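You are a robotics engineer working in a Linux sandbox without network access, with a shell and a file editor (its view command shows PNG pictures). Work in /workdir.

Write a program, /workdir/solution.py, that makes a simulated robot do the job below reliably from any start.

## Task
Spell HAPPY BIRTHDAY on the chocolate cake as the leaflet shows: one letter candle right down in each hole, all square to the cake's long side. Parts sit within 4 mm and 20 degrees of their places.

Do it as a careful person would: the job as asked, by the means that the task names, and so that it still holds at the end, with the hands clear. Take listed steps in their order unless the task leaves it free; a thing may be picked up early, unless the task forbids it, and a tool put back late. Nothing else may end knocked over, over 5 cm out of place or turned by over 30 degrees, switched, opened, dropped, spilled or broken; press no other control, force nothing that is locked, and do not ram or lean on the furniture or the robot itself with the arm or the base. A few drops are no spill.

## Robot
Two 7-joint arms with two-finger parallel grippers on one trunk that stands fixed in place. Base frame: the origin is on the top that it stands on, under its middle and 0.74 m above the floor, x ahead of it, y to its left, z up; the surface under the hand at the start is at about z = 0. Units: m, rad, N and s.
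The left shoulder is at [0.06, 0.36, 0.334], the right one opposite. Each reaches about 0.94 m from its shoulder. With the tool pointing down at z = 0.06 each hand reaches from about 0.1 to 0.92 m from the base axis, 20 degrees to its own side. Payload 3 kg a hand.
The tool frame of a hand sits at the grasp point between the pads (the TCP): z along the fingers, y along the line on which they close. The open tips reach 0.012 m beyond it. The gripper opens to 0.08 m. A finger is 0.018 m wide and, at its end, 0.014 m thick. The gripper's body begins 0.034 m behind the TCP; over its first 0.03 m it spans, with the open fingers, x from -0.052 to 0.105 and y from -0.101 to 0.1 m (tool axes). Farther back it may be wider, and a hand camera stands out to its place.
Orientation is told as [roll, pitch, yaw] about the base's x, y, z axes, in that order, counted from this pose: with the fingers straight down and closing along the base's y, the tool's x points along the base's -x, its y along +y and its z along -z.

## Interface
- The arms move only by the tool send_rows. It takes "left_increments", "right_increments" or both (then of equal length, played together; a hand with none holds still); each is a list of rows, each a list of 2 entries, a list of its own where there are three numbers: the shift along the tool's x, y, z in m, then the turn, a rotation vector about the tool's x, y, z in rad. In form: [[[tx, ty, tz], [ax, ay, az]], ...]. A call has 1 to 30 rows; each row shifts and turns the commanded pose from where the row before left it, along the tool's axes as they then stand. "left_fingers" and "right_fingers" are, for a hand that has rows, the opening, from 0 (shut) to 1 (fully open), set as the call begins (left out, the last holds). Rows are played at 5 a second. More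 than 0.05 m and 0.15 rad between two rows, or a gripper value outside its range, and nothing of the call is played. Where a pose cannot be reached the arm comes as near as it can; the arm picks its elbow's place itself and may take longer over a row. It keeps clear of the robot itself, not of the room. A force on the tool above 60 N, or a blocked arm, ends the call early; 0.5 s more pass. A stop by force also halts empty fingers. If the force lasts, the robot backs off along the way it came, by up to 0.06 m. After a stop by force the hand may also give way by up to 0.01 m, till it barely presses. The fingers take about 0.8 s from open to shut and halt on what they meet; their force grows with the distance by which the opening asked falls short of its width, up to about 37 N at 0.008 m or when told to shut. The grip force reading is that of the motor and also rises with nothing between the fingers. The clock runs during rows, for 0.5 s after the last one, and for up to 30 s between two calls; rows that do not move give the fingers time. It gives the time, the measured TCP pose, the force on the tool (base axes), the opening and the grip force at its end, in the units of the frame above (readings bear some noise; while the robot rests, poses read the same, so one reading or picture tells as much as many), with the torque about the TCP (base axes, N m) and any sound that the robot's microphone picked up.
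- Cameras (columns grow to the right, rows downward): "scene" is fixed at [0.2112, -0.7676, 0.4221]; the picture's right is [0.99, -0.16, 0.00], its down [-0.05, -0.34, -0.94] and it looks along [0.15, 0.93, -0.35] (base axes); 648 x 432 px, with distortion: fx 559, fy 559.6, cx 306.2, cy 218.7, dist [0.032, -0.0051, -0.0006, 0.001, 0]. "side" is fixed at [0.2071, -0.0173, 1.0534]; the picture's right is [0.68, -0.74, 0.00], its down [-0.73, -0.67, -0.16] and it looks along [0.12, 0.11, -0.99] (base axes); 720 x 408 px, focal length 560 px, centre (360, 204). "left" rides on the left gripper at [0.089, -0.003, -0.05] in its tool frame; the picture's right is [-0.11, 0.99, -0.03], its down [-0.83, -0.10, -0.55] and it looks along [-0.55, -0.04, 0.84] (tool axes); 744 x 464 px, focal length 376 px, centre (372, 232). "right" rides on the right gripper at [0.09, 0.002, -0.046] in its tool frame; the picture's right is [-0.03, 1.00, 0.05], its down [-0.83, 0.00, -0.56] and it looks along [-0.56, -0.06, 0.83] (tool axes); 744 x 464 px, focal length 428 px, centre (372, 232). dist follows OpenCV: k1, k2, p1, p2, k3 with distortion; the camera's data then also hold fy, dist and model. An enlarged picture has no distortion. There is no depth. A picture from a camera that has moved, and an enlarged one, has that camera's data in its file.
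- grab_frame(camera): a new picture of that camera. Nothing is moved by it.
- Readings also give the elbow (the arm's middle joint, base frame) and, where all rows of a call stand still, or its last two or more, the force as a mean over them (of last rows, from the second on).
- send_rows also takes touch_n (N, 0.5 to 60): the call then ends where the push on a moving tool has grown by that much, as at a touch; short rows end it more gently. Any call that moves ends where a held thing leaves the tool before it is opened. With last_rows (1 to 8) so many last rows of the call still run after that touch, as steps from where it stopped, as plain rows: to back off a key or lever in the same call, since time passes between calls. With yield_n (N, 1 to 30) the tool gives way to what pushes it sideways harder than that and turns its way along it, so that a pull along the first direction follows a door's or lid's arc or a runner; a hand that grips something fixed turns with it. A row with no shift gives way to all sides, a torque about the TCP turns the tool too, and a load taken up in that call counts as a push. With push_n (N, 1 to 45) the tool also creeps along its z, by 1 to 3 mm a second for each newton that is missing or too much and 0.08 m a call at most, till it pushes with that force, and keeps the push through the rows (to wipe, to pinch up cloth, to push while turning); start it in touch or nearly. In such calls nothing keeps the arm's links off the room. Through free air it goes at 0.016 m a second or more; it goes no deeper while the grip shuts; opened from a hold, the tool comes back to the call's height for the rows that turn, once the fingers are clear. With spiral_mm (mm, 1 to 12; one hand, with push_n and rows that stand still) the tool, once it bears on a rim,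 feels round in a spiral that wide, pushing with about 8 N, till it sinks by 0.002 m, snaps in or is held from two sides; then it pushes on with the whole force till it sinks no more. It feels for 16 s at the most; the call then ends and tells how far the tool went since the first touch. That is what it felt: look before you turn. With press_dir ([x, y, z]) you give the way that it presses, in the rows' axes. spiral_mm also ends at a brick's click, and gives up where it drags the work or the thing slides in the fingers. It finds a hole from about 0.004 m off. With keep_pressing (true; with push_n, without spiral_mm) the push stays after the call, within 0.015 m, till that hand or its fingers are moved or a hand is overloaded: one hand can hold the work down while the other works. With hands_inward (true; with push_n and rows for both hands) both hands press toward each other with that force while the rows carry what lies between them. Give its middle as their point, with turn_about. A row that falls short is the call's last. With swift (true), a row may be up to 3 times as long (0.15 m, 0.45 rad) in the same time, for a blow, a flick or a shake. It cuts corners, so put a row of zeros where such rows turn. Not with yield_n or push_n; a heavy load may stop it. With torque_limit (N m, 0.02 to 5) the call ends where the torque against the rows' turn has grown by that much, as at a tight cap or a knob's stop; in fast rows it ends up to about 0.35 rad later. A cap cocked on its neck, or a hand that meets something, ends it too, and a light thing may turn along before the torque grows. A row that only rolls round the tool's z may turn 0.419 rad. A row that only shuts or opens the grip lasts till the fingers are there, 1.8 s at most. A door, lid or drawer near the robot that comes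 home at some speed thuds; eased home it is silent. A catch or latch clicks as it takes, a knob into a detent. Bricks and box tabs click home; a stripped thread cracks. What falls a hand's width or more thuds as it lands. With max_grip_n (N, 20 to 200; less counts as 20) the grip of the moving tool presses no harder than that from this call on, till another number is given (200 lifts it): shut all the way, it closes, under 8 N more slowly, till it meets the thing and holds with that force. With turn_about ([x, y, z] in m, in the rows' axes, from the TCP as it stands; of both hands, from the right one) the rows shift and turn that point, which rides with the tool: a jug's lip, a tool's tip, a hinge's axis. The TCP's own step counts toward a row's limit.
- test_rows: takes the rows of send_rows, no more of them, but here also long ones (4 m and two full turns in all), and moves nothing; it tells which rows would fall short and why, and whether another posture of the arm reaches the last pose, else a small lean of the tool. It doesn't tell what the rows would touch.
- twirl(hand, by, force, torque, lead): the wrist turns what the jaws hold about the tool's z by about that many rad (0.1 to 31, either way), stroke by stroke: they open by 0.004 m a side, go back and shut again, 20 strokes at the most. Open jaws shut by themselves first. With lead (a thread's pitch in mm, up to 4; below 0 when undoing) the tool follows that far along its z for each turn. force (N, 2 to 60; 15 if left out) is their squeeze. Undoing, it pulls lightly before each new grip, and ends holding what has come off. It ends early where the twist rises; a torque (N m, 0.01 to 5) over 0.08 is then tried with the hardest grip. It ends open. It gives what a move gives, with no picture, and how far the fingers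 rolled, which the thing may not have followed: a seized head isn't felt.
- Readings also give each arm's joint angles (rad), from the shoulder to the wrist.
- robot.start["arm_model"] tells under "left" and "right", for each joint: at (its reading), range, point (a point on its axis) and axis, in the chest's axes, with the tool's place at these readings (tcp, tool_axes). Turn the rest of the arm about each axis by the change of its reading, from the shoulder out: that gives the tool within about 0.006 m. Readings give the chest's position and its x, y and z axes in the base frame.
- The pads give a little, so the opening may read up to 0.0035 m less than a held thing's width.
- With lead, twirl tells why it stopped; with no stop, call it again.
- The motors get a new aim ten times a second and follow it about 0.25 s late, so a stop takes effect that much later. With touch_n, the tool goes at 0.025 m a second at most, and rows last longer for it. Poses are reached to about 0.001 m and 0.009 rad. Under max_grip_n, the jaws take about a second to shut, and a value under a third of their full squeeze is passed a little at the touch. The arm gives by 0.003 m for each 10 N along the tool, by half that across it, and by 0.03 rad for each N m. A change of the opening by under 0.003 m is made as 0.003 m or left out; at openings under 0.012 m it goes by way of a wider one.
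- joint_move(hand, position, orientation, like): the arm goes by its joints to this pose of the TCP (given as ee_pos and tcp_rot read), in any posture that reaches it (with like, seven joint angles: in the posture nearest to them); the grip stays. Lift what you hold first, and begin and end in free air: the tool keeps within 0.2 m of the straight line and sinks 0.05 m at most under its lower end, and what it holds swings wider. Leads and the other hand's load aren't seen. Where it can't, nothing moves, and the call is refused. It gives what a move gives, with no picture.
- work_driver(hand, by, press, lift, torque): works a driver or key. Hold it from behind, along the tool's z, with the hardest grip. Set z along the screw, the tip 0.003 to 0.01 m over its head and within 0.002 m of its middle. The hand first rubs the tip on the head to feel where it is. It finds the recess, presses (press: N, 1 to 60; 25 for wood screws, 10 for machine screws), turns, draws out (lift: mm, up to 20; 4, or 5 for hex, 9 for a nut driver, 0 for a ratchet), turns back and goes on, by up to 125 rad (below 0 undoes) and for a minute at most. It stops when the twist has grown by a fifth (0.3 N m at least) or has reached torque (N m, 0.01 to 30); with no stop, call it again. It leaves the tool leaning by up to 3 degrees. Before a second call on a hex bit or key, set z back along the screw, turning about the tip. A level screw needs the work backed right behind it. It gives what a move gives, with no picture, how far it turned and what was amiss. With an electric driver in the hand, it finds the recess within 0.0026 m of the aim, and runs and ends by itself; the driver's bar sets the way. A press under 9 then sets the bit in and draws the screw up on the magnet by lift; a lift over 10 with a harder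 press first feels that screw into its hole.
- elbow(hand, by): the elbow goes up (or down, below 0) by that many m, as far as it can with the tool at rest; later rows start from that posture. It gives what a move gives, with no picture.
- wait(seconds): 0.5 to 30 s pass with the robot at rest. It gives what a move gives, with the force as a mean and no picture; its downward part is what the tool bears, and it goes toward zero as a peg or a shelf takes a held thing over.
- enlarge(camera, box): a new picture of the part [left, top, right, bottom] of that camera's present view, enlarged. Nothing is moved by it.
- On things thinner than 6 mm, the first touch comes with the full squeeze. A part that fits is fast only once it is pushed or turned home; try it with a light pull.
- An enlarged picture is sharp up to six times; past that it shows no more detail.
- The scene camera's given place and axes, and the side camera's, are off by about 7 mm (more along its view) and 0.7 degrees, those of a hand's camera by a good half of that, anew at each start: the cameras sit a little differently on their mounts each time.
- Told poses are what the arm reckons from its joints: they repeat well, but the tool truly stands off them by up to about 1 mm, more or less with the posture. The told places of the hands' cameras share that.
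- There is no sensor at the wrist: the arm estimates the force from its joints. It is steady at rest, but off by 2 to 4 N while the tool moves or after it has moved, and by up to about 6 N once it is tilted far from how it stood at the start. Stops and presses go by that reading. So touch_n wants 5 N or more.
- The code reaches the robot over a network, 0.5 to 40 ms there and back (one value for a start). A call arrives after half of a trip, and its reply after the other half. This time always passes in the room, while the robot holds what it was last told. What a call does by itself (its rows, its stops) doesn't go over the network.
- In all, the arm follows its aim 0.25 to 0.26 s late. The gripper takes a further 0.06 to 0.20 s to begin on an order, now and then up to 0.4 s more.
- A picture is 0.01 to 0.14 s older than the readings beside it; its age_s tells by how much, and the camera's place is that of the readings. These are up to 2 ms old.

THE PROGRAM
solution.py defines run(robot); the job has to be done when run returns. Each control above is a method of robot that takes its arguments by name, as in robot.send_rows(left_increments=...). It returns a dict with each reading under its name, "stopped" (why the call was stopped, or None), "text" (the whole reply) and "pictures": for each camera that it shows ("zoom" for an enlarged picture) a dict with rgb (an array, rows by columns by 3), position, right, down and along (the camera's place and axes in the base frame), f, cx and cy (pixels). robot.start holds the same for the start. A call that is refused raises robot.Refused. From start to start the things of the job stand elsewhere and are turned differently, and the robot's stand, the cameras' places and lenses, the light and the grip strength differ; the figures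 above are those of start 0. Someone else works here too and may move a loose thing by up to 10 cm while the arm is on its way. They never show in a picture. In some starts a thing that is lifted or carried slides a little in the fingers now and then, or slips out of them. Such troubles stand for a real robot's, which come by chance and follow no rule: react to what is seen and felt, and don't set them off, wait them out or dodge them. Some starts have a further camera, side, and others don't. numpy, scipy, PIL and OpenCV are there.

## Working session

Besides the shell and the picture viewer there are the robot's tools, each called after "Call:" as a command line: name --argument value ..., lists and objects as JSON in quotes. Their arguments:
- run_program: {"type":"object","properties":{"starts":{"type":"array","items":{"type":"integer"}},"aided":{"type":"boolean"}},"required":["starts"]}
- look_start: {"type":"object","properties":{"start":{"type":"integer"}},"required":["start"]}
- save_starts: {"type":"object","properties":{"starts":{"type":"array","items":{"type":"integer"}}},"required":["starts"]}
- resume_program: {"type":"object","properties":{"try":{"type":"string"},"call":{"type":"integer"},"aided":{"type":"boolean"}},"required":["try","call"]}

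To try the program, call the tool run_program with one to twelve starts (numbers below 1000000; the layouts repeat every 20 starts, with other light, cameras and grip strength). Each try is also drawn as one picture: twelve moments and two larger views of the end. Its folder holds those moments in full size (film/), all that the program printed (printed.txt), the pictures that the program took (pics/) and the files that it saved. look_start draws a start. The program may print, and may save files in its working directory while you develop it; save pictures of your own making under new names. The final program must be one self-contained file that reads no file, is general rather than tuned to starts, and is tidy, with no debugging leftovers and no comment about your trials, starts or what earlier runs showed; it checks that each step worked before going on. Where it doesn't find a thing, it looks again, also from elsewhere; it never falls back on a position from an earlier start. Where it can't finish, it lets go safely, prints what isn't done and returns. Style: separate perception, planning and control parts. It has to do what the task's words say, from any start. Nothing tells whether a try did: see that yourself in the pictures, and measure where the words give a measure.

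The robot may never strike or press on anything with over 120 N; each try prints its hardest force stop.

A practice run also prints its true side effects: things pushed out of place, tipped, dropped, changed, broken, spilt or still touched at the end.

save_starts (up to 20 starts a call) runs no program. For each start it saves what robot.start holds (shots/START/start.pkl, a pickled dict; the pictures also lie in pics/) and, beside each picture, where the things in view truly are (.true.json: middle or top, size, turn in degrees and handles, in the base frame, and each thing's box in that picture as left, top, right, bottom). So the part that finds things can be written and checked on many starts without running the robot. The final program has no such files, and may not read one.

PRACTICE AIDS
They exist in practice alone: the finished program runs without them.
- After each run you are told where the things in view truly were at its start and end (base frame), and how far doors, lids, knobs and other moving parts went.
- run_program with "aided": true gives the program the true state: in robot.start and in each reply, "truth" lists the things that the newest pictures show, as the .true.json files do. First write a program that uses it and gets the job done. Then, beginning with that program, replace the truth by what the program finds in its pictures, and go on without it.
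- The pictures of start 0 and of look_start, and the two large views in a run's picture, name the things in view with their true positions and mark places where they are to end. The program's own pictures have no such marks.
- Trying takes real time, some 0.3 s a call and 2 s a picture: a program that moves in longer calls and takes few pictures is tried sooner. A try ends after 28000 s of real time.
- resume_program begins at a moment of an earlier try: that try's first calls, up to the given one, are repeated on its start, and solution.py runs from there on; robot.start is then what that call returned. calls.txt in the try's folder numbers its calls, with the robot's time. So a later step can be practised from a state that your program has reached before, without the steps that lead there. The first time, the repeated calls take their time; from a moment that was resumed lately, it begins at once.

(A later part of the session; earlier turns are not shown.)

```bash
cd /workdir && cat src/g_job.py
```

```text
# ======================================================================================
# The job
# ======================================================================================

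GRIP_FORCE = 20
ATTEMPTS, PATIENCE = 8, 24      # how many attempts a letter gets, and how many setbacks the whole job takes
CAKE_STATIONS = ((62, 0.26), (70, 0.32))
CANDLE_STATIONS = ((58, 0.3), (58, 0.4), (45, 0.5))


class Job:
    def __init__(self, robot):
        self.rig = Rig(robot)
        self.eyes = Eyes(self.rig)
        self.scene = Scene()
        self.planner = Planner(self.rig, self.eyes, self.scene)
        self.load = None
        self.trim = {hand: Pose() for hand in HANDS}    # how the rings last set each camera right
        self.calibrated = self.up_to_date = self.clear = False
        self.surveys = self.setbacks = 0

    # ----- getting about

    def holds(self, hand):
        return bool(self.load) and self.load.hand == hand

    def travel(self, hand, posture):
        for _ in range(6):
            path = self.planner.route(hand, posture, self.load)
            if path is None:
                break
            if self.rig.follow(hand, path):
                return
        raise Refusal(f"the {hand} arm found no clear way")

    def rest(self, hand):
        if np.linalg.norm(self.rig.tool(hand).p - self.rig.chain[hand].pose(REST).p) > 0.01:
            try:
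                self.travel(hand, REST)
            except Refusal:
                for each in (OTHER[hand], hand):
                    self.travel(each, REST)

    def go_alone(self, hand, posture):
        self.rest(OTHER[hand])
        self.travel(hand, posture)

    def get_clear(self):
        """Opens the fingers that hold nothing, and draws both hands up into free air."""
        rig = self.rig
        for hand in sorted(HANDS, key=lambda each: -rig.aim[each].p[2]):
            if not self.holds(hand) and not IDLE_OPENING - MM < rig.width(hand) < 0.06:
                rig.fingers(hand, IDLE_OPENING)
            way = next((way for way in self.planner.ways_up(hand) if rig.can_reach(hand, *way)), None)
            if way:
                rig.line(hand, *way, speed=0.04)
        self.clear = True

    def look(self, hand, at=None):
        return self.eyes.look(hand, self.scene.backgrounds if self.scene.stands else (), at)

    def look_from(self, views, at=None):
        pictures = []
        for hand, posture in views:
            self.go_alone(hand, posture)
            pictures.append(self.look(hand, at))
        if len(pictures) < 2:
            raise Setback("too few views were within reach")
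        return pictures

    def look_around(self, points):
        """Close pictures of these points, from three sides."""
        free = [hand for hand in HANDS if not self.holds(hand)]
        for hands in (free, HANDS):
            views = self.planner.views_around(hands, points.mean(0), 3, CANDLE_STATIONS, self.setbacks)
            if len(views) == 3:
                break
        return self.look_from(views, points)

    def look_at_hole(self, hand, hole, also):
        """A picture of the hole and these points, with its camera set right by the rings that it shows."""
        scene, cake = self.scene, self.scene.cake
        target = cake.holes[hole]
        picture = self.look(hand, np.vstack([around(target, 0.03), also]))
        covers = scene.things() + [self.carried().box(2 * MM)]
        expected = [number for number in scene.empty_holes if np.linalg.norm(cake.holes[number] - target) < 0.07
                    and picture.sees(cake.holes[number] + 1.3 * RING_RIM, covers).all()]
        pixels, numbers = match_rings(picture, cake, scene.empty_holes, target, 0.08, 3.5 * MM)
        self.trim[hand] = registration(picture, cake.holes[numbers], pixels, target)
        return picture.remounted(self.trim[hand]), len(numbers), len(expected)

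    # ----- taking stock

    def take_stock(self):
        """Finds the cake, the leaflet, the stands and the candles that are still to be set."""
        scene, attempt = self.scene, self.surveys
        self.surveys += 1
        overviews = self.look_from([(hand, q) for hand in HANDS for q in self.planner.overviews(hand, attempt)])
        overviews = self.survey_cake(overviews, attempt)
        covers = [scene.leaflet, scene.cake.box()]
        scene.stands, wood = find_stands(overviews, scene.cake, covers)
        if not scene.on_cake:
            scene.wood, scene.chocolate = wood, chocolate_tint(overviews, scene.cake)
        self.survey_candles(covers)
        self.up_to_date = True

    def fit_cake(self, pictures, cake, tolerance):
        """Fits the cake, and at first the cameras' mounts too; gives the pictures with their cameras put right."""
        cake, shifts = adjust_cake(pictures, cake, self.scene.empty_holes, tolerance, not self.calibrated)
        self.scene.move_cake(cake)
        for hand in HANDS:
            self.eyes.correction[hand] = self.eyes.correction[hand] @ shifts[hand]
        return [picture.remounted(shifts[picture.hand]) for picture in pictures]

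    def survey_cake(self, overviews, attempt):
        scene = self.scene
        centre, scales = WORK_CENTRE, np.arange(0.86, 1.13, 0.02)
        if self.calibrated:
            centre, scales = np.array([*WORK_CENTRE[:2], scene.cake.pose.p[2]]), [scene.cake.scale]
        score, cake = max((find_cake(picture, centre, scales, scene.empty_holes) for picture in overviews), key=first)
        if score < 1.3:
            raise Surprise("the cake was not found")
        overviews = self.fit_cake(overviews, cake, 14 * MM)
        self.survey_leaflet(overviews)
        if not self.calibrated:
            views = [view for hand in HANDS[::-1] for view in self.planner.views_around([hand], cake.pose.p, 3, CAKE_STATIONS, attempt)]
            overviews = self.fit_cake(overviews + self.look_from(views), scene.cake, 10 * MM)[:len(overviews)]
            self.survey_leaflet(overviews)
            self.calibrated = True
        return overviews

    def survey_leaflet(self, overviews):
        leaflet = find_leaflet(stereo_points(overviews), self.scene.cake)
        if not leaflet:
            raise Surprise("the leaflet was not found")
        self.scene.leaflet = leaflet

    def missing_letters(self):
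        known = [*self.scene.off_cake, *self.scene.on_cake.values()] + ([self.load.candle] if self.load else [])
        return list((Counter(GREETING) - Counter(candle.letter for candle in known)).elements())

    def survey_candles(self, covers):
        scene, scale, sightings = self.scene, self.scene.cake.scale, []
        for stand in scene.stands:
            pictures = self.look_around(stand.pose(np.array(list(product((-1, 1), repeat=3))) * stand.half) + 0.03 * Z)
            sightings += [(*spot, pictures) for spot in find_spots(pictures, stand, scale, scene.wood, covers)]
        scene.off_cake = []
        scene.off_cake = read_spots(sightings, self.missing_letters(), scene.colours, scale, scene.backgrounds, covers)
        if len(scene.off_cake) == len(GREETING):
            scene.colours = {candle.letter: candle.colour for candle in scene.off_cake}

    # ----- taking a candle

    def fetch(self, hole):
        """Takes a candle for this hole."""
        rig, scene, load = self.rig, self.scene, self.planner.picking(hole)
        hand, candle = load.hand, load.candle
        self.go_alone(hand, load.source.posture)
        top = rig.aim[hand]
        if abs(rig.width(hand) - load.opening) > 3 * MM:
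            rig.fingers(hand, load.opening)
        if not rig.can_reach(hand, load.source.bottom.shifted(LIFT * Z), load.source.bottom):
            raise Setback(f"the {hand} arm can't get down to the {candle.letter}")
        for height, care in ((LIFT, {}), (0, {"touch_n": 9})):
            picture = self.look(hand, around(candle.middle, 0.04))
            fit = confirm_place(candle, picture, scene.backgrounds, scene.things(candle))
            if fit.support < 0.4:
                raise Surprise(f"the {candle.letter} is no longer where it was")
            candle.pose = fit.pose
            rig.line(hand, load.tool_for(straightened(candle)).shifted(height * Z), **care)
        rig.fingers(hand, 0, max_grip_n=GRIP_FORCE)
        if abs(rig.width(hand) - load.width + MM) > 3 * MM:
            rig.fingers(hand, load.opening)
            raise Setback(f"the fingers didn't close on the {candle.letter}")
        self.load = load
        scene.remove(candle)
        rig.line(hand, rig.aim[hand].shifted(LIFT * Z), speed=0.025)
        rig.line(hand, top)

    def carried(self):
        if self.rig.width(self.load.hand) < self.load.width / 2:
            raise Surprise(f"the {self.load.candle.letter} has slipped out")
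        return replace(self.load.candle, pose=self.rig.tool(self.load.hand) @ self.load.held)

    def let_go(self):
        load, self.load = self.load, None
        self.rig.fingers(load.hand, load.opening)

    # ----- setting it

    def check_slide(self, hole):
        """Sees, with the holding hand's camera, whether the candle has slid down and the cake is still in place."""
        load, tool, candle = self.load, self.rig.tool(self.load.hand), self.carried()
        picture, rings, expected = self.look_at_hole(load.hand, hole, around([candle.pose.p, candle.middle], 0.04))
        if rings < expected / 2 - 1:
            raise Surprise("the cake is no longer where it was")
        fit = locate_held(candle, tool, [picture], self.scene.backgrounds, self.scene.things(), (0, 22 * MM), 0)
        slide = candle.pose.p[2] - fit.pose.p[2]
        if fit.support + fit.spike_support[0] > 0.8 and slide > 4 * MM:
            load.held = tool.inv() @ candle.pose.shifted(-slide * Z)

    def measure_load(self, placing):
        """Measures how the hovering candle sits in the fingers. The free hand takes further views while it's unclear."""
        load, tool, candle = self.load, self.rig.tool(self.load.hand), self.carried()
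        region = around([candle.pose.p, candle.middle], 0.035)
        sights, telling = [self.look_at_hole(load.hand, placing.hole, region)], []
        for extra in range(4):
            if extra:
                self.travel(OTHER[load.hand], self.planner.watch_posture(load, placing, telling))
            sights.append(self.look_at_hole(OTHER[load.hand], placing.hole, region))
            pictures, rings, expected = zip(*sights)
            in_place = sum(rings) >= max(1, sum(expected) / 3)
            if extra and not in_place:
                raise Surprise("the cake is no longer where it was")
            for slide, pivot in ((6 * MM, 0.2), (14 * MM, 1.0)):
                fit = locate_held(candle, tool, pictures, self.scene.backgrounds, self.scene.things(), (slide, slide), pivot)
                if in_place and is_pinned_down(fit, pictures):
                    load.held = tool.inv() @ fit.pose
                    return
            telling = [picture for picture, support in zip(pictures, fit.spike_support) if support > 0.6]
        raise Setback(f"the spike of the {candle.letter} doesn't show clearly")

    def line_up(self, placing):
        """Brings the candle to hang upright beside its hole."""
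        load = self.load
        for _ in range(3):
            self.rig.line(load.hand, load.tool_for(placing.hover), touch_n=7)
            self.measure_load(placing)
            turned = self.carried().pose.angle_to(placing.hover)
            if turned > np.radians(10):
                raise Setback(f"the {load.candle.letter} has turned in the fingers")
            if turned < np.radians(4):
                return

    def insert(self, placing):
        """Leads the spike along its row, across to its hole, and down."""
        rig, load, seat = self.rig, self.load, placing.seat
        hand, depth, row = load.hand, CAKE_DEPTH * self.scene.cake.scale, self.scene.cake.pose.R[:, 0]
        way = [placing.hover.shifted(row * (row @ (seat.p - placing.hover.p))), seat.shifted((depth + 8 * MM) * Z)]
        if not rig.can_reach(hand, *map(load.tool_for, way + [seat.shifted(RELEASE_HEIGHT * Z)])):
            raise Setback(f"the {hand} arm can't get down to the hole")
        rig.line(hand, *map(load.tool_for, way), speed=0.04)

        def lower(height, speed, touch):
            place = seat.p + height * Z - rig.tool(hand).R @ load.held.p
            rig.line(hand, Pose(place, rig.aim[hand].R), speed=speed, touch_n=touch)

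        lower(depth + 2.5 * MM, 0.015, 6)
        lower(depth - 6 * MM, 0.006, 6)
        if has_keeled_over(self.carried(), rig.tool(hand), self.look(OTHER[hand], around(way[1].p, 0.035))):
            raise Setback(f"the {load.candle.letter} missed its hole")
        try:
            lower(RELEASE_HEIGHT, 0.015, 8)
        except Setback:
            if self.carried().pose.p[2] > seat.p[2] + 0.6 * depth:
                raise

    def plant(self, hole):
        """Sets the carried candle in its hole, or in a spare one if it has to be gripped anew."""
        rig, load, hand = self.rig, self.load, self.load.hand
        placing = self.planner.placing(load, hole, rig.joints(hand))
        if not np.isfinite(placing.cost):
            raise Setback(f"the {hand} arm can't reach a hole with the {load.candle.letter}")
        self.go_alone(hand, placing.posture)
        top, placing.posture = rig.aim[hand], rig.joints(hand)
        self.travel(OTHER[hand], self.planner.watch_posture(load, placing, ()))
        self.check_slide(placing.hole)
        self.line_up(placing)
        self.insert(placing)
        self.scene.on_cake[placing.hole] = candle = replace(load.candle, pose=placing.seat)
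        self.let_go()
        rig.line(hand, rig.aim[hand].shifted((top.p[2] - rig.aim[hand].p[2]) * Z))
        self.inspect(placing.hole, [self.look(each, around(candle.middle, 0.045)).remounted(self.trim[each]) for each in HANDS])

    def inspect(self, hole, pictures):
        """Sees how the candle in this hole sits; where that isn't right, it takes a closer look."""
        scene, candle = self.scene, self.scene.on_cake[hole]
        scene.done.discard(hole)
        for closer in (False, True):
            if closer:
                pictures = self.look_around(around(candle.middle, 0.05))
            fit = locate_seated(candle, pictures, scene.backgrounds, scene.things(candle))
            if fit.support > 0.5 and abs(fit.pose.p[2] - candle.pose.p[2]) < 2.5 * MM and fit.pose.angle_to(candle.pose) < np.radians(12):
                if scene.cake.reads_right(hole, candle):
                    scene.done.add(hole)
                return
        if fit.support < 0.4:
            scene.remove(candle)
            raise Surprise(f"the {candle.letter} isn't in its hole")
        candle.pose = fit.pose

    def put_back(self):
        """Returns a candle that can't be set to where it was taken from."""
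        load, bottom = self.load, self.load.tool_for(straightened(self.load.candle))
        self.go_alone(load.hand, load.source.posture)
        self.rig.line(load.hand, bottom.shifted(LIFT * Z), touch_n=7)
        try:
            self.rig.line(load.hand, bottom.shifted(MM * Z), speed=0.015, touch_n=7)
        finally:
            self.let_go()
            self.clear = self.up_to_date = False

    # ----- the whole

    def attempt(self, step, *arguments):
        """Takes a step with the hands in free air, and notes what a setback leaves to be put right."""
        try:
            if not self.clear:
                self.get_clear()
            step(*arguments)
            return True
        except Setback as setback:
            print(f"Setback: {setback}")
            self.setbacks += 1
            lost = self.load and self.rig.width(self.load.hand) < self.load.width / 2
            self.load = None if lost else self.load
            self.up_to_date &= not (lost or isinstance(setback, Surprise))
            self.clear = False
            return False

    def transfer(self, hole):
        if not self.up_to_date:
            self.take_stock()
        if not self.load:
            self.fetch(hole)
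        self.plant(hole)

    def set_letter(self, hole):
        self.planner.tried.clear()
        for count in range(ATTEMPTS):
            if hole in self.scene.done or self.setbacks >= PATIENCE:
                break
            self.up_to_date &= count != ATTEMPTS // 2
            self.attempt(self.transfer, hole)
        for _ in range(3):
            if self.load:
                self.attempt(self.put_back)

    def review(self):
        pictures = self.look_around(around(self.scene.cake.holes + 0.02 * Z, 0.03))
        for hole in sorted(self.scene.done):
            self.inspect(hole, pictures)

    def run(self):
        holes = range(len(GREETING))
        for _ in range(2):
            for hole in holes:
                self.set_letter(hole)
            if self.scene.done and self.attempt(self.review) and len(self.scene.done) == len(holes):
                break
        for hand, _ in product(HANDS, range(2)):
            self.attempt(self.rest, hand)
        undone = [f"{GREETING[hole]} (place {hole + 1})" for hole in holes if hole not in self.scene.done]
        print("Not set: " + ", ".join(undone) if undone else "HAPPY BIRTHDAY stands on the cake.")


def run(robot):
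    Job(robot).run()
```

```bash
cd /workdir && cat src/e_choose.py
```

```text
# ======================================================================================
# Planning: views, grips and transfers
# ======================================================================================

REST = np.array([0.15, -0.7, 0, 2.0, 0, 1.5, 0])    # raised, above the arm's own side of the table
TRUNK = Box.between(Pose(), [-0.3, -0.04, 0], [0.1, 0.04, 1.2])
IDLE_OPENING = 0.026
FREE_HEIGHT = 0.125                                 # of the tool above the cake, where a move by the joints may begin
LIFT = 0.04                                         # draws a spike well out of its hole
RELEASE_HEIGHT = 0.003                              # above the hole's bottom, so as not to press on the cake
HOVER_HEIGHT, HOVER_OFFSET = 0.011, 0.023           # of the spike's tip, above the icing and beside its row

# Grips as (drawback, headings, tilt). At headings 0 and 180 the pads lie on the letter's faces, else on its edges.
FACES, EDGES = (0, 180), (90, 270)
UPRIGHT_GRIPS = ((0, FACES, 0), (0.4, FACES, 12), (0.8, FACES, 24), (1.6, FACES, 36),
                 *((2.5 + abs(tilt) / 50, EDGES, tilt) for tilt in (0, -12, -24, -34, 24, 36, 48, 57, 60, 63)))
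FALLEN_GRIPS = tuple((0, EDGES, tilt) for tilt in (90, 80, -75, -65, -55))


@dataclass
class Descent:
    """A way down from a posture in free air to a pose of the tool."""

    cost: float
    posture: np.ndarray = None
    bottom: Pose = None


@dataclass
class Load:
    """A candle in a hand: its pose in the tool frame, its width between the pads, and the way to where it was."""

    hand: str
    candle: Candle
    held: Pose
    width: float
    source: Descent = None

    @property
    def opening(self):
        return self.width + 0.016

    def tool_for(self, pose):
        return pose @ self.held.inv()


@dataclass
class Placing:
    """How a load gets into a hole. Hover and seat are poses of the candle."""

    cost: float
    hole: int = None
    posture: np.ndarray = None
    hover: Pose = None
    seat: Pose = None
    own_view: bool = False      # whether the holding hand's camera sees the hovering spike and the ring


def straightened(candle):
    """The pose of a standing candle once the fingers have set it upright in its hole."""
    if not candle.upright:
        return candle.pose
    pivot = 0.012 * Z
    return Pose(candle.pose(pivot) - pivot, swing(candle.pose.R[:, 2], Z) @ candle.pose.R)


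def grip_on(candle, hand, heading, tilt):
    """The load that a grip gives. The tilt leans the hand about the pads' axis, and raises its camera."""
    shape, R = candle.shape, turn(np.radians(heading) * Z) @ TOOL_DOWN @ turn(np.radians(tilt) * Y)
    if heading in FACES:
        return Load(hand, candle, Pose((shape.length - 14 * MM) * Z, R).inv(), 2 * shape.half_thickness)
    widest = shape.corners[shape.corners[:, 0] > shape.corners[:, 0].max() - 0.4 * MM, 2].max()
    point = min(widest, shape.length - max(10, 18 * np.cos(np.radians(tilt))) * MM) * Z
    if candle.upright:
        point = point - 7 * MM * R[:, 2]
    else:
        up = candle.pose.R[2]
        point = point + (np.abs(up @ R) @ [9 * MM, 0, 12 * MM] + 2.2 * MM - shape.half_thickness) * up
    return Load(hand, candle, Pose(point, R).inv(), 2 * shape.half_width)


class Planner:
    """Chooses views, grips and ways from the robot's state and the scene. It moves nothing."""

    def __init__(self, rig, eyes, scene):
        self.rig, self.eyes, self.scene = rig, eyes, scene
        self.tried = Counter()      # choices that were made before cost more, so that a new attempt differs

    # ----- free space

    def walls(self):
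        """Bounds that the arms keep within: one wall stands behind the leaflet, and one left of the stands."""
        left = max((stand.pose.p[1] + stand.half.max() + 0.12 for stand in self.scene.stands), default=0)
        walls = [Box.between(Pose(), [x, max(left, y), -1], [2, 2, 2]) for x, y in ((-1, 0.51), (0.3, 0.45))]
        leaflet = self.scene.leaflet
        if not leaflet:
            return walls + [Box.between(Pose(), [0.6, -2, -1], [2, 2, 2])]
        top = Pose(leaflet.pose(leaflet.half[1] * Y), swing(X, leaflet.pose.R[:, 2] * [-1, -1, 0]))
        return walls + [Box.between(top @ Pose(R=turn(angle * Z)), [0, -2, -1], [2, 2, 2]) for angle in (-0.14, 0.14)]

    def obstacles(self, without):
        scene, room = self.scene, [TRUNK] + self.walls() + self.eyes.fixed_cameras
        if not scene.leaflet:
            return room + [Box.between(Pose(), [0.2, -1, -1], [1, 1, 0.29])]
        table = Box.between(Pose(), [-1, -1, -1], [1, 1, scene.cake.table_height])
        return room + [table] + scene.cake.parts() + scene.stands + scene.things(without)

    def arm_spheres(self, hand, postures):
        chain = self.rig.chain[hand]
        parts = chain.spheres(postures, hand_spheres(IDLE_OPENING, self.eyes.mount(hand)))
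        return np.vstack([chain.column] + [part.reshape(-1, 4) for part in parts])

    def space(self, hand, opening=IDLE_OPENING, without=None, other_postures=REST):
        return Space(self.rig.chain[hand], hand_spheres(opening, self.eyes.mount(hand)), self.obstacles(without),
                     self.arm_spheres(OTHER[hand], other_postures))

    def low_zone(self):
        """Up to here a candle on the cake could reach, wherever the cake is."""
        top = self.scene.cake.pose.p[2] if self.scene.cake else WORK_CENTRE[2]
        return Box.between(Pose(), [-1, -1, -1], [1, 1, top + 0.05])

    def route(self, hand, posture, load):
        space = self.space(hand, self.rig.width(hand), other_postures=self.rig.joints(OTHER[hand]))
        space.boxes.append(self.low_zone())
        if load and load.hand == hand:
            balls = np.c_[load.held(np.outer([-0.006, 0.015, 0.046], Z)), [0.008, 0.01, 0.018]]
            space = Space(space.chain, np.vstack([space.tool_balls, balls]), space.boxes, space.other_arm)
        return space.path(self.rig.joints(hand), posture)

    def ways_up(self, hand):
        """Ways from the tool's pose into free air, the best first; none if it is there."""
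        aim = self.rig.aim[hand]
        rise = (self.scene.cake.pose.p[2] + FREE_HEIGHT if self.scene.leaflet else 0.36) - aim.p[2]
        return [[aim.shifted(min(LIFT, share * rise) * Z), aim.shifted(share * rise * Z + ahead * X)]
                for share, ahead in ((1, 0), (1, 0.03), (0.7, 0), (0.45, 0), (0.25, 0)) if rise > 0.01]

    # ----- views

    def view_pose(self, hand, target, azimuth, elevation, distance):
        """The tool's pose when its camera looks at the target from this direction (in degrees)."""
        back, down = (direction(np.radians(azimuth), np.radians(elevation + extra)) for extra in (0, 90))
        return Pose(target + distance * back, np.c_[np.cross(back, down), down, -back]) @ self.eyes.mount(hand).inv()

    def view_posture(self, space, hand, pose):
        if space.hand_clearance(pose) < 0.02:
            return np.inf, None
        return space.posture([pose], self.rig.joints(hand), least=0.015)

    def overviews(self, hand, attempt):
        """Postures high above the table, from which the hand's half of it and the leaflet show."""
        side, space, sway = SIDE[hand], self.space(hand), (0, 12, -12)[attempt % 3]
        views = (([0.35, side * 0.22, 0.03], 0, 80), ([0.5, side * 0.03, 0.08], 30, 52), ([0.48, side * 0.03, 0.08], 8, 56))
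        found = [self.view_posture(space, hand, self.view_pose(hand, np.array(target), 180 - side * aside + sway, elevation, 0.46))
                 for target, aside, elevation in views]
        return [posture for _, posture in found if posture is not None]

    def views_around(self, hands, target, count, stations, attempt=0):
        """(hand, posture) for views of the target from directions far apart. A station is (elevation, distance)."""
        options = []
        for hand in hands:
            space = self.space(hand)
            for azimuth in np.arange(0, 360, 30) + 10 * attempt:
                for rank, station in enumerate(stations):
                    pose = self.view_pose(hand, target, azimuth, *station)
                    eye = pose(self.eyes.mount(hand).p)
                    if self.scene.leaflet.hides(eye, target + 15 * RING_RIM).any():
                        continue
                    cost, posture = self.view_posture(space, hand, pose)
                    if cost < 2.5:
                        options.append((cost + 0.3 * rank, np.radians(azimuth), hand, posture))
                        break

        def drawback(chosen):
            alike = [1.5 * np.cos(2 * (a[1] - b[1])) + np.cos(a[1] - b[1]) + 0.3 * (a[2] != b[2]) for a, b in combinations(chosen, 2)]
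            return sum(option[0] for option in chosen) + sum(alike)

        chosen = min(combinations(options, min(count, len(options))), key=drawback)
        return sorted((option[2:] for option in chosen), key=lambda view: (view[0], view[1][6]))

    def watching(self, load, placing, pictures=()):
        """The cost of the free hand's best view of the hovering spike and its hole, and the posture for it.

        The view should cross that of the holding hand and those of the given pictures.
        """
        holder, hand, cake = load.hand, OTHER[load.hand], self.scene.cake
        hover, seated, ring = load.tool_for(placing.hover), load.tool_for(placing.seat), cake.holes[placing.hole]
        postures = [self.rig.chain[holder].inverse(pose, placing.posture)[0][0] for pose in (hover, seated, seated.shifted(0.09 * Z))]
        space = self.space(hand, other_postures=np.array([placing.posture] + postures))
        things = self.scene.things(load.candle)
        covers = things + hand_boxes(hover, load.width, self.eyes.mount(holder)) + [replace(load.candle, pose=placing.hover).box()]
        spike = placing.hover(np.outer([-4, 2, 8, 14, 20], MM * Z))
        eyes = [picture.camera.p for picture in pictures] or [hover(self.eyes.mount(holder).p)] * placing.own_view
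        taken = unit((np.reshape(eyes, (-1, 3)) - ring) * [1, 1, 0])
        options = []
        for azimuth, elevation, distance in product(range(0, 360, 12), (22, 30, 38, 46, 54), (0.26, 0.33, 0.42, 0.52)):
            eye = spike[2] + distance * direction(*np.radians([azimuth, elevation]))
            behind = eye + (spike - eye) * (eye[2] - ring[2]) / (eye[2] - spike[:, 2:])
            if np.linalg.norm(behind - ring, axis=1).min() > 9 * MM:
                alike = np.sum(np.abs(taken @ direction(np.radians(azimuth), 0)) ** 3)
                options.append((1.5 * np.mean(~cake.is_plain(behind)) + 2 * alike + 3 * (distance - 0.26) + abs(elevation - 36) / 30
                                + self.tried[hand, azimuth // 36], eye, behind, (azimuth, elevation, distance)))
        best = (np.inf, None)
        for drawback, eye, behind, view in sorted(options, key=first):
            if drawback + 0.4 > best[0]:
                break
            if not hidden(eye, np.vstack([spike, ring + RING_RIM]), covers).any():
                cost, posture = self.view_posture(space, hand, self.view_pose(hand, spike[2], *view))
                best = min(best, (drawback + cost + 1.5 * hidden(eye, behind, things).mean(), posture), key=first)
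        return best

    def watch_posture(self, load, placing, pictures):
        hand, posture = OTHER[load.hand], self.watching(load, placing, pictures)[1]
        if posture is None:
            raise Setback("the free hand has no view of the spike")
        x, y, _ = self.rig.chain[hand].pose(posture)(self.eyes.mount(hand).p) - placing.hover.p
        self.tried[hand, round(np.degrees(np.arctan2(y, x))) % 360 // 36] += 1
        return posture

    # ----- transfers

    def descent(self, space, way, rises, near):
        """The way leads from the lowest pose to the foot of a rise into free air, the first one that can be had."""
        if min(space.hand_clearance(pose) for pose in way) > 0.002:
            for rank, (height, ahead) in enumerate(product(rises, (0, 0.03))):
                upward = [way[-1].shifted(share * (height * Z + ahead * X)) for share in (0.5, 1)]
                cost, posture = space.posture(way + upward, near)
                if posture is not None:
                    return Descent(cost + rank / 2, posture, way[0])
        return Descent(np.inf)

    def hovering(self, load, hole, seat):
        """Where the spike can hang beside its hole, over plain icing, and whether its own hand's camera sees both."""
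        cake, ring = self.scene.cake, HOLES[hole] * self.scene.cake.scale
        poses = [Pose(cake.pose(ring + [aside * MM, -np.sign(ring[1]) * HOVER_OFFSET, HOVER_HEIGHT]), seat.R)
                 for aside in (0, 20, -20, 40, -40, 55, -55) if abs(ring[0] + aside * MM) < 0.108 * cake.scale]
        for pose in poses:
            covers = self.scene.things(load.candle) + [replace(load.candle, pose=pose).box()]
            view = self.eyes.preview(load.hand, load.tool_for(pose), load.width)
            if view.camera.p[2] > pose.p[2] + 0.04 and view.sees(np.vstack([cake.pose(ring) + RING_RIM, pose(9 * MM * Z)]), covers).all():
                return pose, True
        return poses[0], False

    def insertion(self, load, hole, heading, near):
        """How the load gets into this hole, turned by the heading (in degrees) from square."""
        seat = self.scene.cake.seat(hole) @ Pose(R=turn(np.radians(heading) * Z))
        space = self.space(load.hand, load.opening, load.candle)
        release = seat.shifted(RELEASE_HEIGHT * Z)
        if space.hand_clearance(load.tool_for(release)) < 0.002:
            return Placing(np.inf)
        hover, own_view = self.hovering(load, hole, seat)
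        descent = self.descent(space, [load.tool_for(pose) for pose in (release, seat.shifted(0.035 * Z), hover)], (0.07, 0.055), near)
        return Placing(descent.cost + 1.5 * (not own_view), hole, descent.posture, hover, seat, own_view)

    def parking(self, load, hole, near):
        """How the load gets into a spare hole, from which it can be taken again with a better grip."""
        scene, letter = self.scene, load.candle.letter
        spare = [other for other in scene.empty_holes if GREETING[other] != letter]
        options = [self.insertion(load, other, heading, near)
                   for other in spare[::-2][:3] or [hole] for heading in range(0, 360, 30 if spare else 10)]
        for placing in sorted(options, key=lambda option: option.cost):
            if np.isfinite(placing.cost):
                parked = replace(load.candle, pose=placing.seat)
                if any(np.isfinite(self.approach(grip_on(parked, hand, heading, 0), load.candle).cost)
                       for hand, heading in product(HANDS, FACES)):
                    return replace(placing, cost=placing.cost + 3)
        return Placing(np.inf)

    def placing(self, load, hole, near, limit=np.inf):
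        """How the load gets into its hole or, with a grip that doesn't allow for that, into a spare one."""
        headings = FACES if load.candle.letter in SYMMETRIC else FACES[:1]
        options = [self.insertion(load, hole, heading, near) for heading in headings]
        if limit > 3 and not any(np.isfinite(option.cost) for option in options):
            options = [self.parking(load, hole, near)]
        options = [replace(option, cost=option.cost + self.watching(load, option)[0] / 2) for option in options if option.cost < limit]
        return min(options, key=lambda option: option.cost, default=Placing(np.inf))

    def approach(self, load, without):
        """The descent to a candle that is to be taken."""
        tool = load.tool_for(straightened(load.candle))
        way = [tool, tool.shifted(LIFT * Z)]
        rise = self.scene.cake.pose.p[2] + FREE_HEIGHT - way[1].p[2]
        return self.descent(self.space(load.hand, load.opening, without), way, (rise, rise - 0.04), REST)

    def candidates(self, hole):
        """The candles with this hole's letter. One that is parked, fallen or close to an arm's base goes first."""
        scene = self.scene
        parked = [candle for other, candle in scene.on_cake.items() if other not in scene.done]
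        pressing = [candle for candle in scene.off_cake if not candle.upright
                    or any(np.linalg.norm((candle.middle - chain.shoulder)[:2]) < 0.2 for chain in self.rig.chain.values())]
        return [[candle for candle in group if candle.letter == GREETING[hole]] for group in (parked, pressing, scene.off_cake)]

    def picking(self, hole):
        """Which candle which hand should take for this hole, and how."""
        for candles in self.candidates(hole):
            options = []
            for candle, hand in product(candles, HANDS):
                for drawback, headings, tilt in UPRIGHT_GRIPS if candle.upright else FALLEN_GRIPS:
                    for heading in headings:
                        key = (*np.round(candle.middle[:2] / 0.03), hand, heading)
                        options.append((drawback + 2 * self.tried[key], key, grip_on(candle, hand, heading, tilt)))
            best = (np.inf, None, None)
            for drawback, key, load in sorted(options, key=first):
                if drawback + 1.5 > best[0]:
                    break
                load.source = self.approach(load, load.candle)
                cost = drawback + load.source.cost
                if cost + 0.7 < best[0]:
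                    cost += self.placing(load, hole, load.source.posture, best[0] - cost - 0.4).cost
                    best = min(best, (cost, key, load), key=first)
            if best[2]:
                self.tried[best[1]] += 1
                return best[2]
        raise Surprise(f"no {GREETING[hole]} was found within reach")
```

```bash
cd /workdir && cat src/d_plan.py src/f_control.py
```

```text
# ======================================================================================
# Planning: postures and paths
# ======================================================================================

def hand_spheres(opening, mount):
    """Spheres (x, y, z, radius) in the tool frame that cover the fingers, the gripper and its camera."""
    balls = []
    for side in (-1, 1):
        balls += [(0, side * (opening / 2 + 0.007), 0.003, 0.009), (0, side * (opening / 2 + 0.014), -0.018, 0.013)]
        balls += [(x, side * 0.091, -0.045, 0.012) for x in (-0.01, 0.01)]
    balls += [(0, y, -0.058, 0.025) for y in np.linspace(-0.078, 0.078, 7)]
    balls += [(0, y, -0.088, 0.031) for y in np.linspace(-0.074, 0.074, 5)]
    balls += [(0, 0, -0.135, 0.048), (0, -0.06, -0.135, 0.032)]
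    balls += [(-0.04, 0, -0.066, 0.024), (0.06, 0, -0.085, 0.02), (*mount([0, 0, -0.016]), 0.026)]
    return np.array(balls)


class Chain:
    """Kinematics and bulk of one arm, for many postures at once."""

    def __init__(self, model, chest):
        self.at = np.array(model["at"])
        self.low, self.high = np.array(model["range"]).T
        self.points = chest(model["point"])
        self.axes = unit(np.array(model["axis"]) @ chest.R.T)
        self.tool = chest @ Pose(model["tcp"], Rotation.from_matrix(np.transpose(model["tool_axes"])).as_matrix())
        self.skew = np.array([np.cross(np.eye(3), axis) for axis in self.axes])
        self.shoulder = self.points[0]
        self.column = np.array([(*self.shoulder[:2], z, r) for z, r in
                                ((0.02, 0.078), (0.07, 0.07), (0.12, 0.062), (0.16, 0.06), (0.2, 0.064), (0.25, 0.072))])

    def forward(self, q):
        """Tool places, tool axes, joint points and joint axes."""
        delta = np.atleast_2d(q) - self.at
        R, shift = np.tile(np.eye(3), (len(delta), 1, 1)), np.zeros((len(delta), 3))
        points, axes = [], []
        for point, axis, skew, angle in zip(self.points, self.axes, self.skew, delta.T[..., None, None]):
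            points.append(R @ point + shift)
            axes.append(R @ axis)
            R = R @ (np.eye(3) + np.sin(angle) * skew + (1 - np.cos(angle)) * (skew @ skew))
            shift = points[-1] - R @ point
        return R @ self.tool.p + shift, R @ self.tool.R, np.stack(points, 1), np.stack(axes, 1)

    def pose(self, q):
        place, R, _, _ = self.forward(q)
        return Pose(place[0], R[0])

    def inverse(self, goal, seeds, rounds=50, margin=0.03):
        """The posture that each seed leads to, and whether it reaches the goal."""
        low, high = self.low + margin, self.high - margin
        q = np.clip(np.atleast_2d(seeds), low, high)
        for _ in range(rounds):
            place, R, points, axes = self.forward(q)
            error = np.c_[goal.p - place, 0.3 * rotvec_of(goal.R @ R.transpose(0, 2, 1))]
            if np.abs(error).max() < 2e-5:
                break
            J = np.concatenate([np.cross(axes, place[:, None] - points), 0.3 * axes], 2)
            for _ in range(2):
                step = (J @ np.linalg.solve(J.transpose(0, 2, 1) @ J + 1e-4 * np.eye(6), error[..., None]))[..., 0]
                J = J * ~(((q <= low) & (step < 0)) | ((q >= high) & (step > 0)))[..., None]
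            step *= np.minimum(1, 0.4 / np.abs(step).max(1, keepdims=True).clip(1e-9))
            q = np.clip(q + step, low, high)
        return q, np.linalg.norm(error, axis=1) < 3e-4

    def solutions(self, goal, samples=150):
        """All postures that reach the goal, sampled over the last joint's range."""
        place, R, points, axes = (part[0] for part in self.forward(np.zeros(7)))
        shoulder, elbow, wrist, flange = points[[0, 3, 4, 6]]
        sign = np.sign(axes[0, 2])
        q7 = np.tile(np.linspace(self.low[6], self.high[6], samples), 2)
        whole, unrolled = goal @ Pose(place, R).inv(), turn(-q7[:, None] * axes[6])
        link6 = whole.R @ unrolled
        reach = shoulder - whole(flange + unrolled @ (wrist - flange))
        upper, fore = np.linalg.norm(shoulder - elbow), np.linalg.norm(wrist - elbow)
        bend = (upper ** 2 + fore ** 2 - np.sum(reach ** 2, 1)) / (2 * upper * fore)
        q4 = 2 * np.pi - angle_between(shoulder - elbow, wrist - elbow) - np.arccos(bend.clip(-1, 1))
        a = np.einsum("nij,ni->nj", link6, reach)
        b = elbow - wrist + turn(-q4[:, None] * Y) @ (shoulder - elbow)
        pitch = b[:, 2] / np.hypot(a[:, 0], a[:, 2])
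        q6 = np.repeat([1, -1], samples) * np.arccos(pitch.clip(-1, 1)) - np.arctan2(a[:, 0], a[:, 2])
        c = np.einsum("nij,nj->ni", turn(q6[:, None] * Y), a)
        q5 = np.arctan2(b[:, 1], b[:, 0]) - np.arctan2(c[:, 1], c[:, 0])
        link3 = link6 @ turn(-q6[:, None] * Y) @ turn(-q5[:, None] * Z) @ turn(-q4[:, None] * Y)
        q1, q2 = np.arctan2(link3[:, 1, 2], link3[:, 0, 2]), np.arccos(link3[:, 2, 2].clip(-1, 1))
        q3 = np.arctan2(link3[:, 2, 1], -link3[:, 2, 0])
        q = np.c_[sign * q1, q2, sign * q3, q4, sign * q5, q6, q7][(np.abs(bend) < 1) & (np.abs(pitch) < 1)]
        q = np.vstack([q, q * [1, -1, 1, 1, 1, 1, 1] + [np.pi, 0, np.pi, 0, 0, 0, 0]])
        q = (q - self.low) % (2 * np.pi) + self.low
        return q[self.slack(q).min(axis=1, initial=np.inf) > 0.03]

    def slack(self, q):
        return np.minimum(q - self.low, self.high - q)

    def spheres(self, q, tool_balls):
        """Spheres of the upper arm, the forearm with the wrist, and the hand: each (postures, n, 4)."""
        place, R, points, axes = self.forward(q)
        shoulder, upper, elbow, wrist = (points[:, j] for j in (0, 2, 3, 4))
        fore = wrist + axes[:, 4] * np.sum((elbow - wrist) * axes[:, 4], 1, keepdims=True)
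        knuckle = place + R[:, :, 2] * np.sum((wrist - place) * R[:, :, 2], 1, keepdims=True)

        def pack(balls):
            return np.stack([np.c_[centre, np.full(len(centre), radius)] for centre, radius in balls], 1)

        upper_arm = [(shoulder + k * 0.065 * axes[:, 1], 0.065) for k in (-1, 0, 1)]
        upper_arm += [(shoulder + t * (upper - shoulder), 0.064) for t in (0.25, 0.5, 0.75)]
        upper_arm += [(elbow + k * 0.05 * axes[:, 3], 0.065) for k in (-1, 1)]
        forearm = [(fore + t * (wrist - fore), 0.06) for t in (0.25, 0.42, 0.6, 0.8, 1)]
        forearm += [(fore + t * (wrist - fore) + k * 0.075 * axes[:, 5], 0.048) for t in (0.75, 1) for k in (-1, 1)]
        forearm += [(knuckle + t * R[:, :, 2], 0.05) for t in (-0.04, 0, 0.05)]
        centres = place[:, None] + tool_balls[:, :3] @ R.transpose(0, 2, 1)
        radii = np.broadcast_to(tool_balls[:, 3:], (*centres.shape[:2], 1))
        return pack(upper_arm), pack(forearm), np.concatenate([centres, radii], 2)


def sphere_gap(a, b):
    """The least gap between two sets of spheres, for each posture."""
    a, b = a[..., :, None, :], b[..., None, :, :]
    return (np.linalg.norm(a[..., :3] - b[..., :3], axis=-1) - a[..., 3] - b[..., 3]).min(axis=(-1, -2))


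class Space:
    """Where one arm is free to go, among the room's boxes and with the other arm at rest."""

    LINK_MARGIN = 0.012
    ARM_MARGIN = 0.032      # the robot keeps this far from itself

    def __init__(self, chain, tool_balls, boxes, other_arm):
        self.chain, self.tool_balls, self.boxes, self.other_arm = chain, tool_balls, boxes, other_arm
        self.column_margins = np.outer(np.where((tool_balls[:, 2] > -0.03) | (tool_balls[:, 0] > 0.05), 28, 33), [0, 0, 0, MM])
        self.random = np.random.default_rng()

    def hand_clearance(self, pose):
        balls = np.c_[pose(self.tool_balls[:, :3]), self.tool_balls[:, 3]]
        gaps = [(box.distance(balls[:, :3]) - balls[:, 3]).min() for box in self.boxes]
        return min(*gaps, sphere_gap(balls + self.column_margins, self.chain.column),
                   sphere_gap(balls, self.other_arm) - self.ARM_MARGIN)

    def gaps(self, q):
        """The clearance to each obstacle, for each posture."""
        upper_arm, forearm, hand = self.chain.spheres(q, self.tool_balls)
        links = np.concatenate([upper_arm[:, 3:], forearm], 1) + [0, 0, 0, self.LINK_MARGIN]
        balls = np.concatenate([links, hand], 1)
        gaps = [(box.distance(balls[..., :3]) - balls[..., 3]).min(1) for box in self.boxes]
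        wrist = forearm[:, [4, -3, -2, -1]] + [0, 0, 0, self.LINK_MARGIN]
        gaps += [sphere_gap(np.concatenate([wrist, hand + self.column_margins], 1), self.chain.column),
                 sphere_gap(np.concatenate([wrist, hand], 1), upper_arm[:, :6]),
                 sphere_gap(hand, forearm[:, :3]), sphere_gap(balls, self.other_arm) - self.ARM_MARGIN]
        return np.array(gaps)

    def clearance(self, q):
        return self.gaps(q).min(axis=0)

    def strain(self, q, gap):
        """How awkward each posture is: near joint limits or obstacles, with a low or straight elbow, or a twisted forearm."""
        limits = (np.maximum(0, 1 - self.chain.slack(q) / [0.4, 0.4, 0.4, 0.2, 0.4, 0.4, 0.4]) ** 2).sum(1)
        elbow_height = self.chain.forward(q)[2][:, 3, 2]
        return (4 * limits + 50 * np.maximum(0, 0.025 - gap) + 4 * np.maximum(0, 0.56 - elbow_height)
                + 6 * np.maximum(0, 1.1 - q[:, 3]) + np.maximum(0, np.abs(q[:, 4]) - 1.5))

    def posture(self, poses, near, least=0.002):
        """The best posture at the last pose among those that can follow all the poses: (cost, posture)."""
        q = self.chain.solutions(poses[0])
        cost = np.zeros(len(q))
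        for pose in poses:
            if len(q):
                moved, reached = self.chain.inverse(pose, q, rounds=12)
                gap = self.clearance(moved)
                good = reached & (np.abs(moved - q).max(1) < 0.6) & (gap > least)
                q, cost = moved[good], np.maximum(cost, self.strain(moved, gap))[good]
        if not len(q):
            return np.inf, None
        cost += 0.12 * np.linalg.norm(q - near, axis=1) + 0.1 * (np.abs(q[:, 2]) + np.abs(q[:, 4]))
        return cost.min(), q[cost.argmin()]

    def is_free(self, a, b, least):
        """Whether the straight way in joint space is clear; near its ends it may be as tight as they are."""
        steps = int(np.abs(b - a).max() / 0.04) + 3
        gaps = self.gaps(np.linspace(a, b, steps))
        ramp = np.arange(steps) * 0.001 - 0.003
        return bool((gaps >= np.minimum(least, np.minimum(gaps[:, :1] + ramp, gaps[:, -1:] + ramp[::-1]))).all())

    def path(self, start, goal, least=0.012):
        """Postures that lead from start to goal, or None."""
        if self.is_free(start, goal, least):
            return [start, goal]
        nodes = [start, goal]
        for t, rise in product((0, 0.25, 0.5, 0.75, 1), (0.05, 0.1, 0.2)):
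            q = start + t * (goal - start)
            nodes.append(self.chain.inverse(self.chain.pose(q).shifted(rise * Z), q)[0][0])
        for spread in (0.0, 0.3, 0.7):
            extra = start + self.random.uniform(0, 1, (60, 1)) * (goal - start) + self.random.normal(0, spread, (60, 7))
            nodes = np.vstack([nodes, np.clip(extra, self.chain.low + 0.1, self.chain.high - 0.1)[:60 if spread else 0]])
            nodes = nodes[(self.clearance(nodes) > least) | (np.arange(len(nodes)) < 2)]
            route = self.shortest_route(nodes, least)
            if route:
                return route
        return None

    def shortest_route(self, nodes, least):
        """Searches from node 0 to node 1, checking only the legs that a shortest route uses."""
        length = np.linalg.norm((nodes[:, None] - nodes) * [1, 1, 1, 1, 0.5, 0.7, 0.3], axis=2) + 0.1
        checked = set()
        for _ in range(120):
            _, before = dijkstra(length, indices=0, return_predecessors=True)
            if before[1] < 0:
                return None
            route = [1]
            while route[0]:
                route.insert(0, before[route[0]])
            for a, b in zip(route, route[1:]):
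                if (a, b) not in checked and not self.is_free(nodes[a], nodes[b], least):
                    length[a, b] = length[b, a] = 0
                    break
                checked.add((a, b))
            else:
                return list(nodes[route])
        return None


# ======================================================================================
# Control
# ======================================================================================

class Rig:
    """The two arms: their readings and their moves."""

    def __init__(self, robot):
        self.robot, self.reading = robot, robot.start
        chest = Pose(self.reading["chest position"])
        self.chain = {hand: Chain(robot.start["arm_model"][hand], chest) for hand in HANDS}
        self.aim = {hand: self.tool(hand) for hand in HANDS}        # the commanded poses, which rows add to

    def tool(self, hand):
        R = Rotation.from_euler("xyz", self.reading[hand + "_tcp_rot"]).as_matrix() @ TOOL_DOWN
        return Pose(self.reading[hand + "_ee_pos"], R)

    def joints(self, hand):
        return np.array(self.reading[hand + "_joint angles"])

    def width(self, hand):
        return self.reading[hand + "_width"]

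    def order(self, control, hand, goal, arguments):
        """Gives an order that should bring the tool to the goal, and checks that it did."""
        try:
            self.reading = control(**arguments)
        except self.robot.Refused as refusal:
            raise Refusal(f"the {hand} arm refused a move: {refusal}")
        tool = self.tool(hand)
        if self.reading["stopped"] or np.linalg.norm(goal.p - tool.p) > 4 * MM or goal.angle_to(tool) > 0.04:
            self.aim[hand] = tool
            raise Setback(f"the {hand} arm fell short: {self.reading['stopped'] or 'out of reach'}")
        self.aim[hand] = goal

    def rows_through(self, hand, goals, speed):
        rows = []
        for start, goal in zip([self.aim[hand], *goals], goals):
            shift, rotation = goal.p - start.p, rotvec_of(start.R.T @ goal.R)
            count = np.ceil(max(5 * np.linalg.norm(shift) / speed, np.linalg.norm(rotation) / 0.06))
            count = int(np.clip(count, 1, 30 // len(goals)))
            rows += [[((start.R @ turn(rotation * k / count)).T @ shift / count).tolist(), (rotation / count).tolist()]
                     for k in range(count)]
        return {hand + "_increments": rows}

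    def can_reach(self, hand, *goals):
        return "every row is in reach" in self.robot.test_rows(**self.rows_through(hand, goals, 0.06))["text"]

    def line(self, hand, *goals, speed=0.08, **options):
        self.order(self.robot.send_rows, hand, goals[-1], {**self.rows_through(hand, goals, speed), **options})

    def fingers(self, hand, opening, **options):
        rest = {hand + "_increments": [[[0, 0, 0], [0, 0, 0]]] * 4, hand + "_fingers": opening / 0.08}
        self.order(self.robot.send_rows, hand, self.aim[hand], {**rest, **options})

    def hop(self, hand, posture, halvings=1):
        """A short move by the joints. If the robot refuses it, it is made in halves, and then in a straight line."""
        goal = self.chain[hand].pose(posture)
        angles = Rotation.from_matrix(goal.R @ TOOL_DOWN).as_euler("xyz")
        try:
            self.order(self.robot.joint_move, hand, goal,
                       dict(hand=hand, position=goal.p.tolist(), orientation=angles.tolist(), like=posture.tolist()))
        except Refusal:
            if halvings:
                for stage in ((self.joints(hand) + posture) / 2, posture):
                    self.hop(hand, stage, halvings - 1)
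            elif self.can_reach(hand, goal):
                self.line(hand, goal)
            else:
                raise

    def follow(self, hand, path):
        """Goes along a path of postures in short hops; gives up, with False, where the arm strays from it."""
        stages = []
        for a, b in zip(path, path[1:]):
            hops = int(np.abs((b - a) * [1, 1, 1, 1, 0.6, 0.8, 0.4]).max() / 0.7) + 1
            stages += list(np.linspace(a, b, hops + 1)[1:])
        for posture in stages:
            self.hop(hand, posture)
            if posture is not stages[-1] and np.abs(self.joints(hand) - posture).max() > 0.3:
                return False
        return True


class Eyes:
    """The two hand cameras."""

    def __init__(self, rig):
        self.rig = rig
        self.lens = {hand: rig.robot.start["pictures"][hand] for hand in HANDS}
        self.told_mount = {hand: rig.tool(hand).inv() @ told_camera(self.lens[hand]) for hand in HANDS}
        self.correction = {hand: Pose() for hand in HANDS}
        self.fixed_cameras = [Box(Pose(shot["position"]), np.full(3, 0.04))
                              for name, shot in rig.robot.start["pictures"].items() if name not in HANDS]

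    def mount(self, hand):
        return self.told_mount[hand] @ self.correction[hand]

    def preview(self, hand, tool, opening):
        """The geometry of the picture that the camera would take with the tool at this pose."""
        lens = self.lens[hand]
        return Picture(lens["rgb"], tool @ self.mount(hand), lens["f"], np.array([lens["cx"], lens["cy"]]) - 0.5, hand,
                       hand_boxes(tool, opening, self.mount(hand))[:-2])

    def look(self, hand, backgrounds=(), at=None):
        """A new picture, enlarged to just hold the given points."""
        rig, other = self.rig, OTHER[hand]
        whole = self.preview(hand, rig.tool(hand), rig.width(hand))
        size = np.array(whole.rgb.shape[1::-1])
        pixels = np.array([(0, 0), size]) if at is None else whole.project(at).clip(0, size)
        half = size * max((np.ptp(pixels, axis=0) / size).max(), 1 / 6) / 2
        if half[0] > 0.45 * size[0]:
            shot = rig.robot.grab_frame(camera=hand)["pictures"][hand]
        else:
            middle = np.clip((pixels.min(0) + pixels.max(0)) / 2, half, size - half)
            shot = rig.robot.enlarge(camera=hand, box=np.r_[middle - half, middle + half].tolist())["pictures"]["zoom"]
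        return Picture(shot["rgb"], told_camera(shot) @ self.correction[hand], shot["f"],
                       np.array([shot["cx"], shot["cy"]]) - 0.5, hand,
                       whole.blinds + hand_boxes(rig.tool(other), rig.width(other), self.mount(other)),
                       colour_cast(shot["rgb"], [GREY, *backgrounds]))
```

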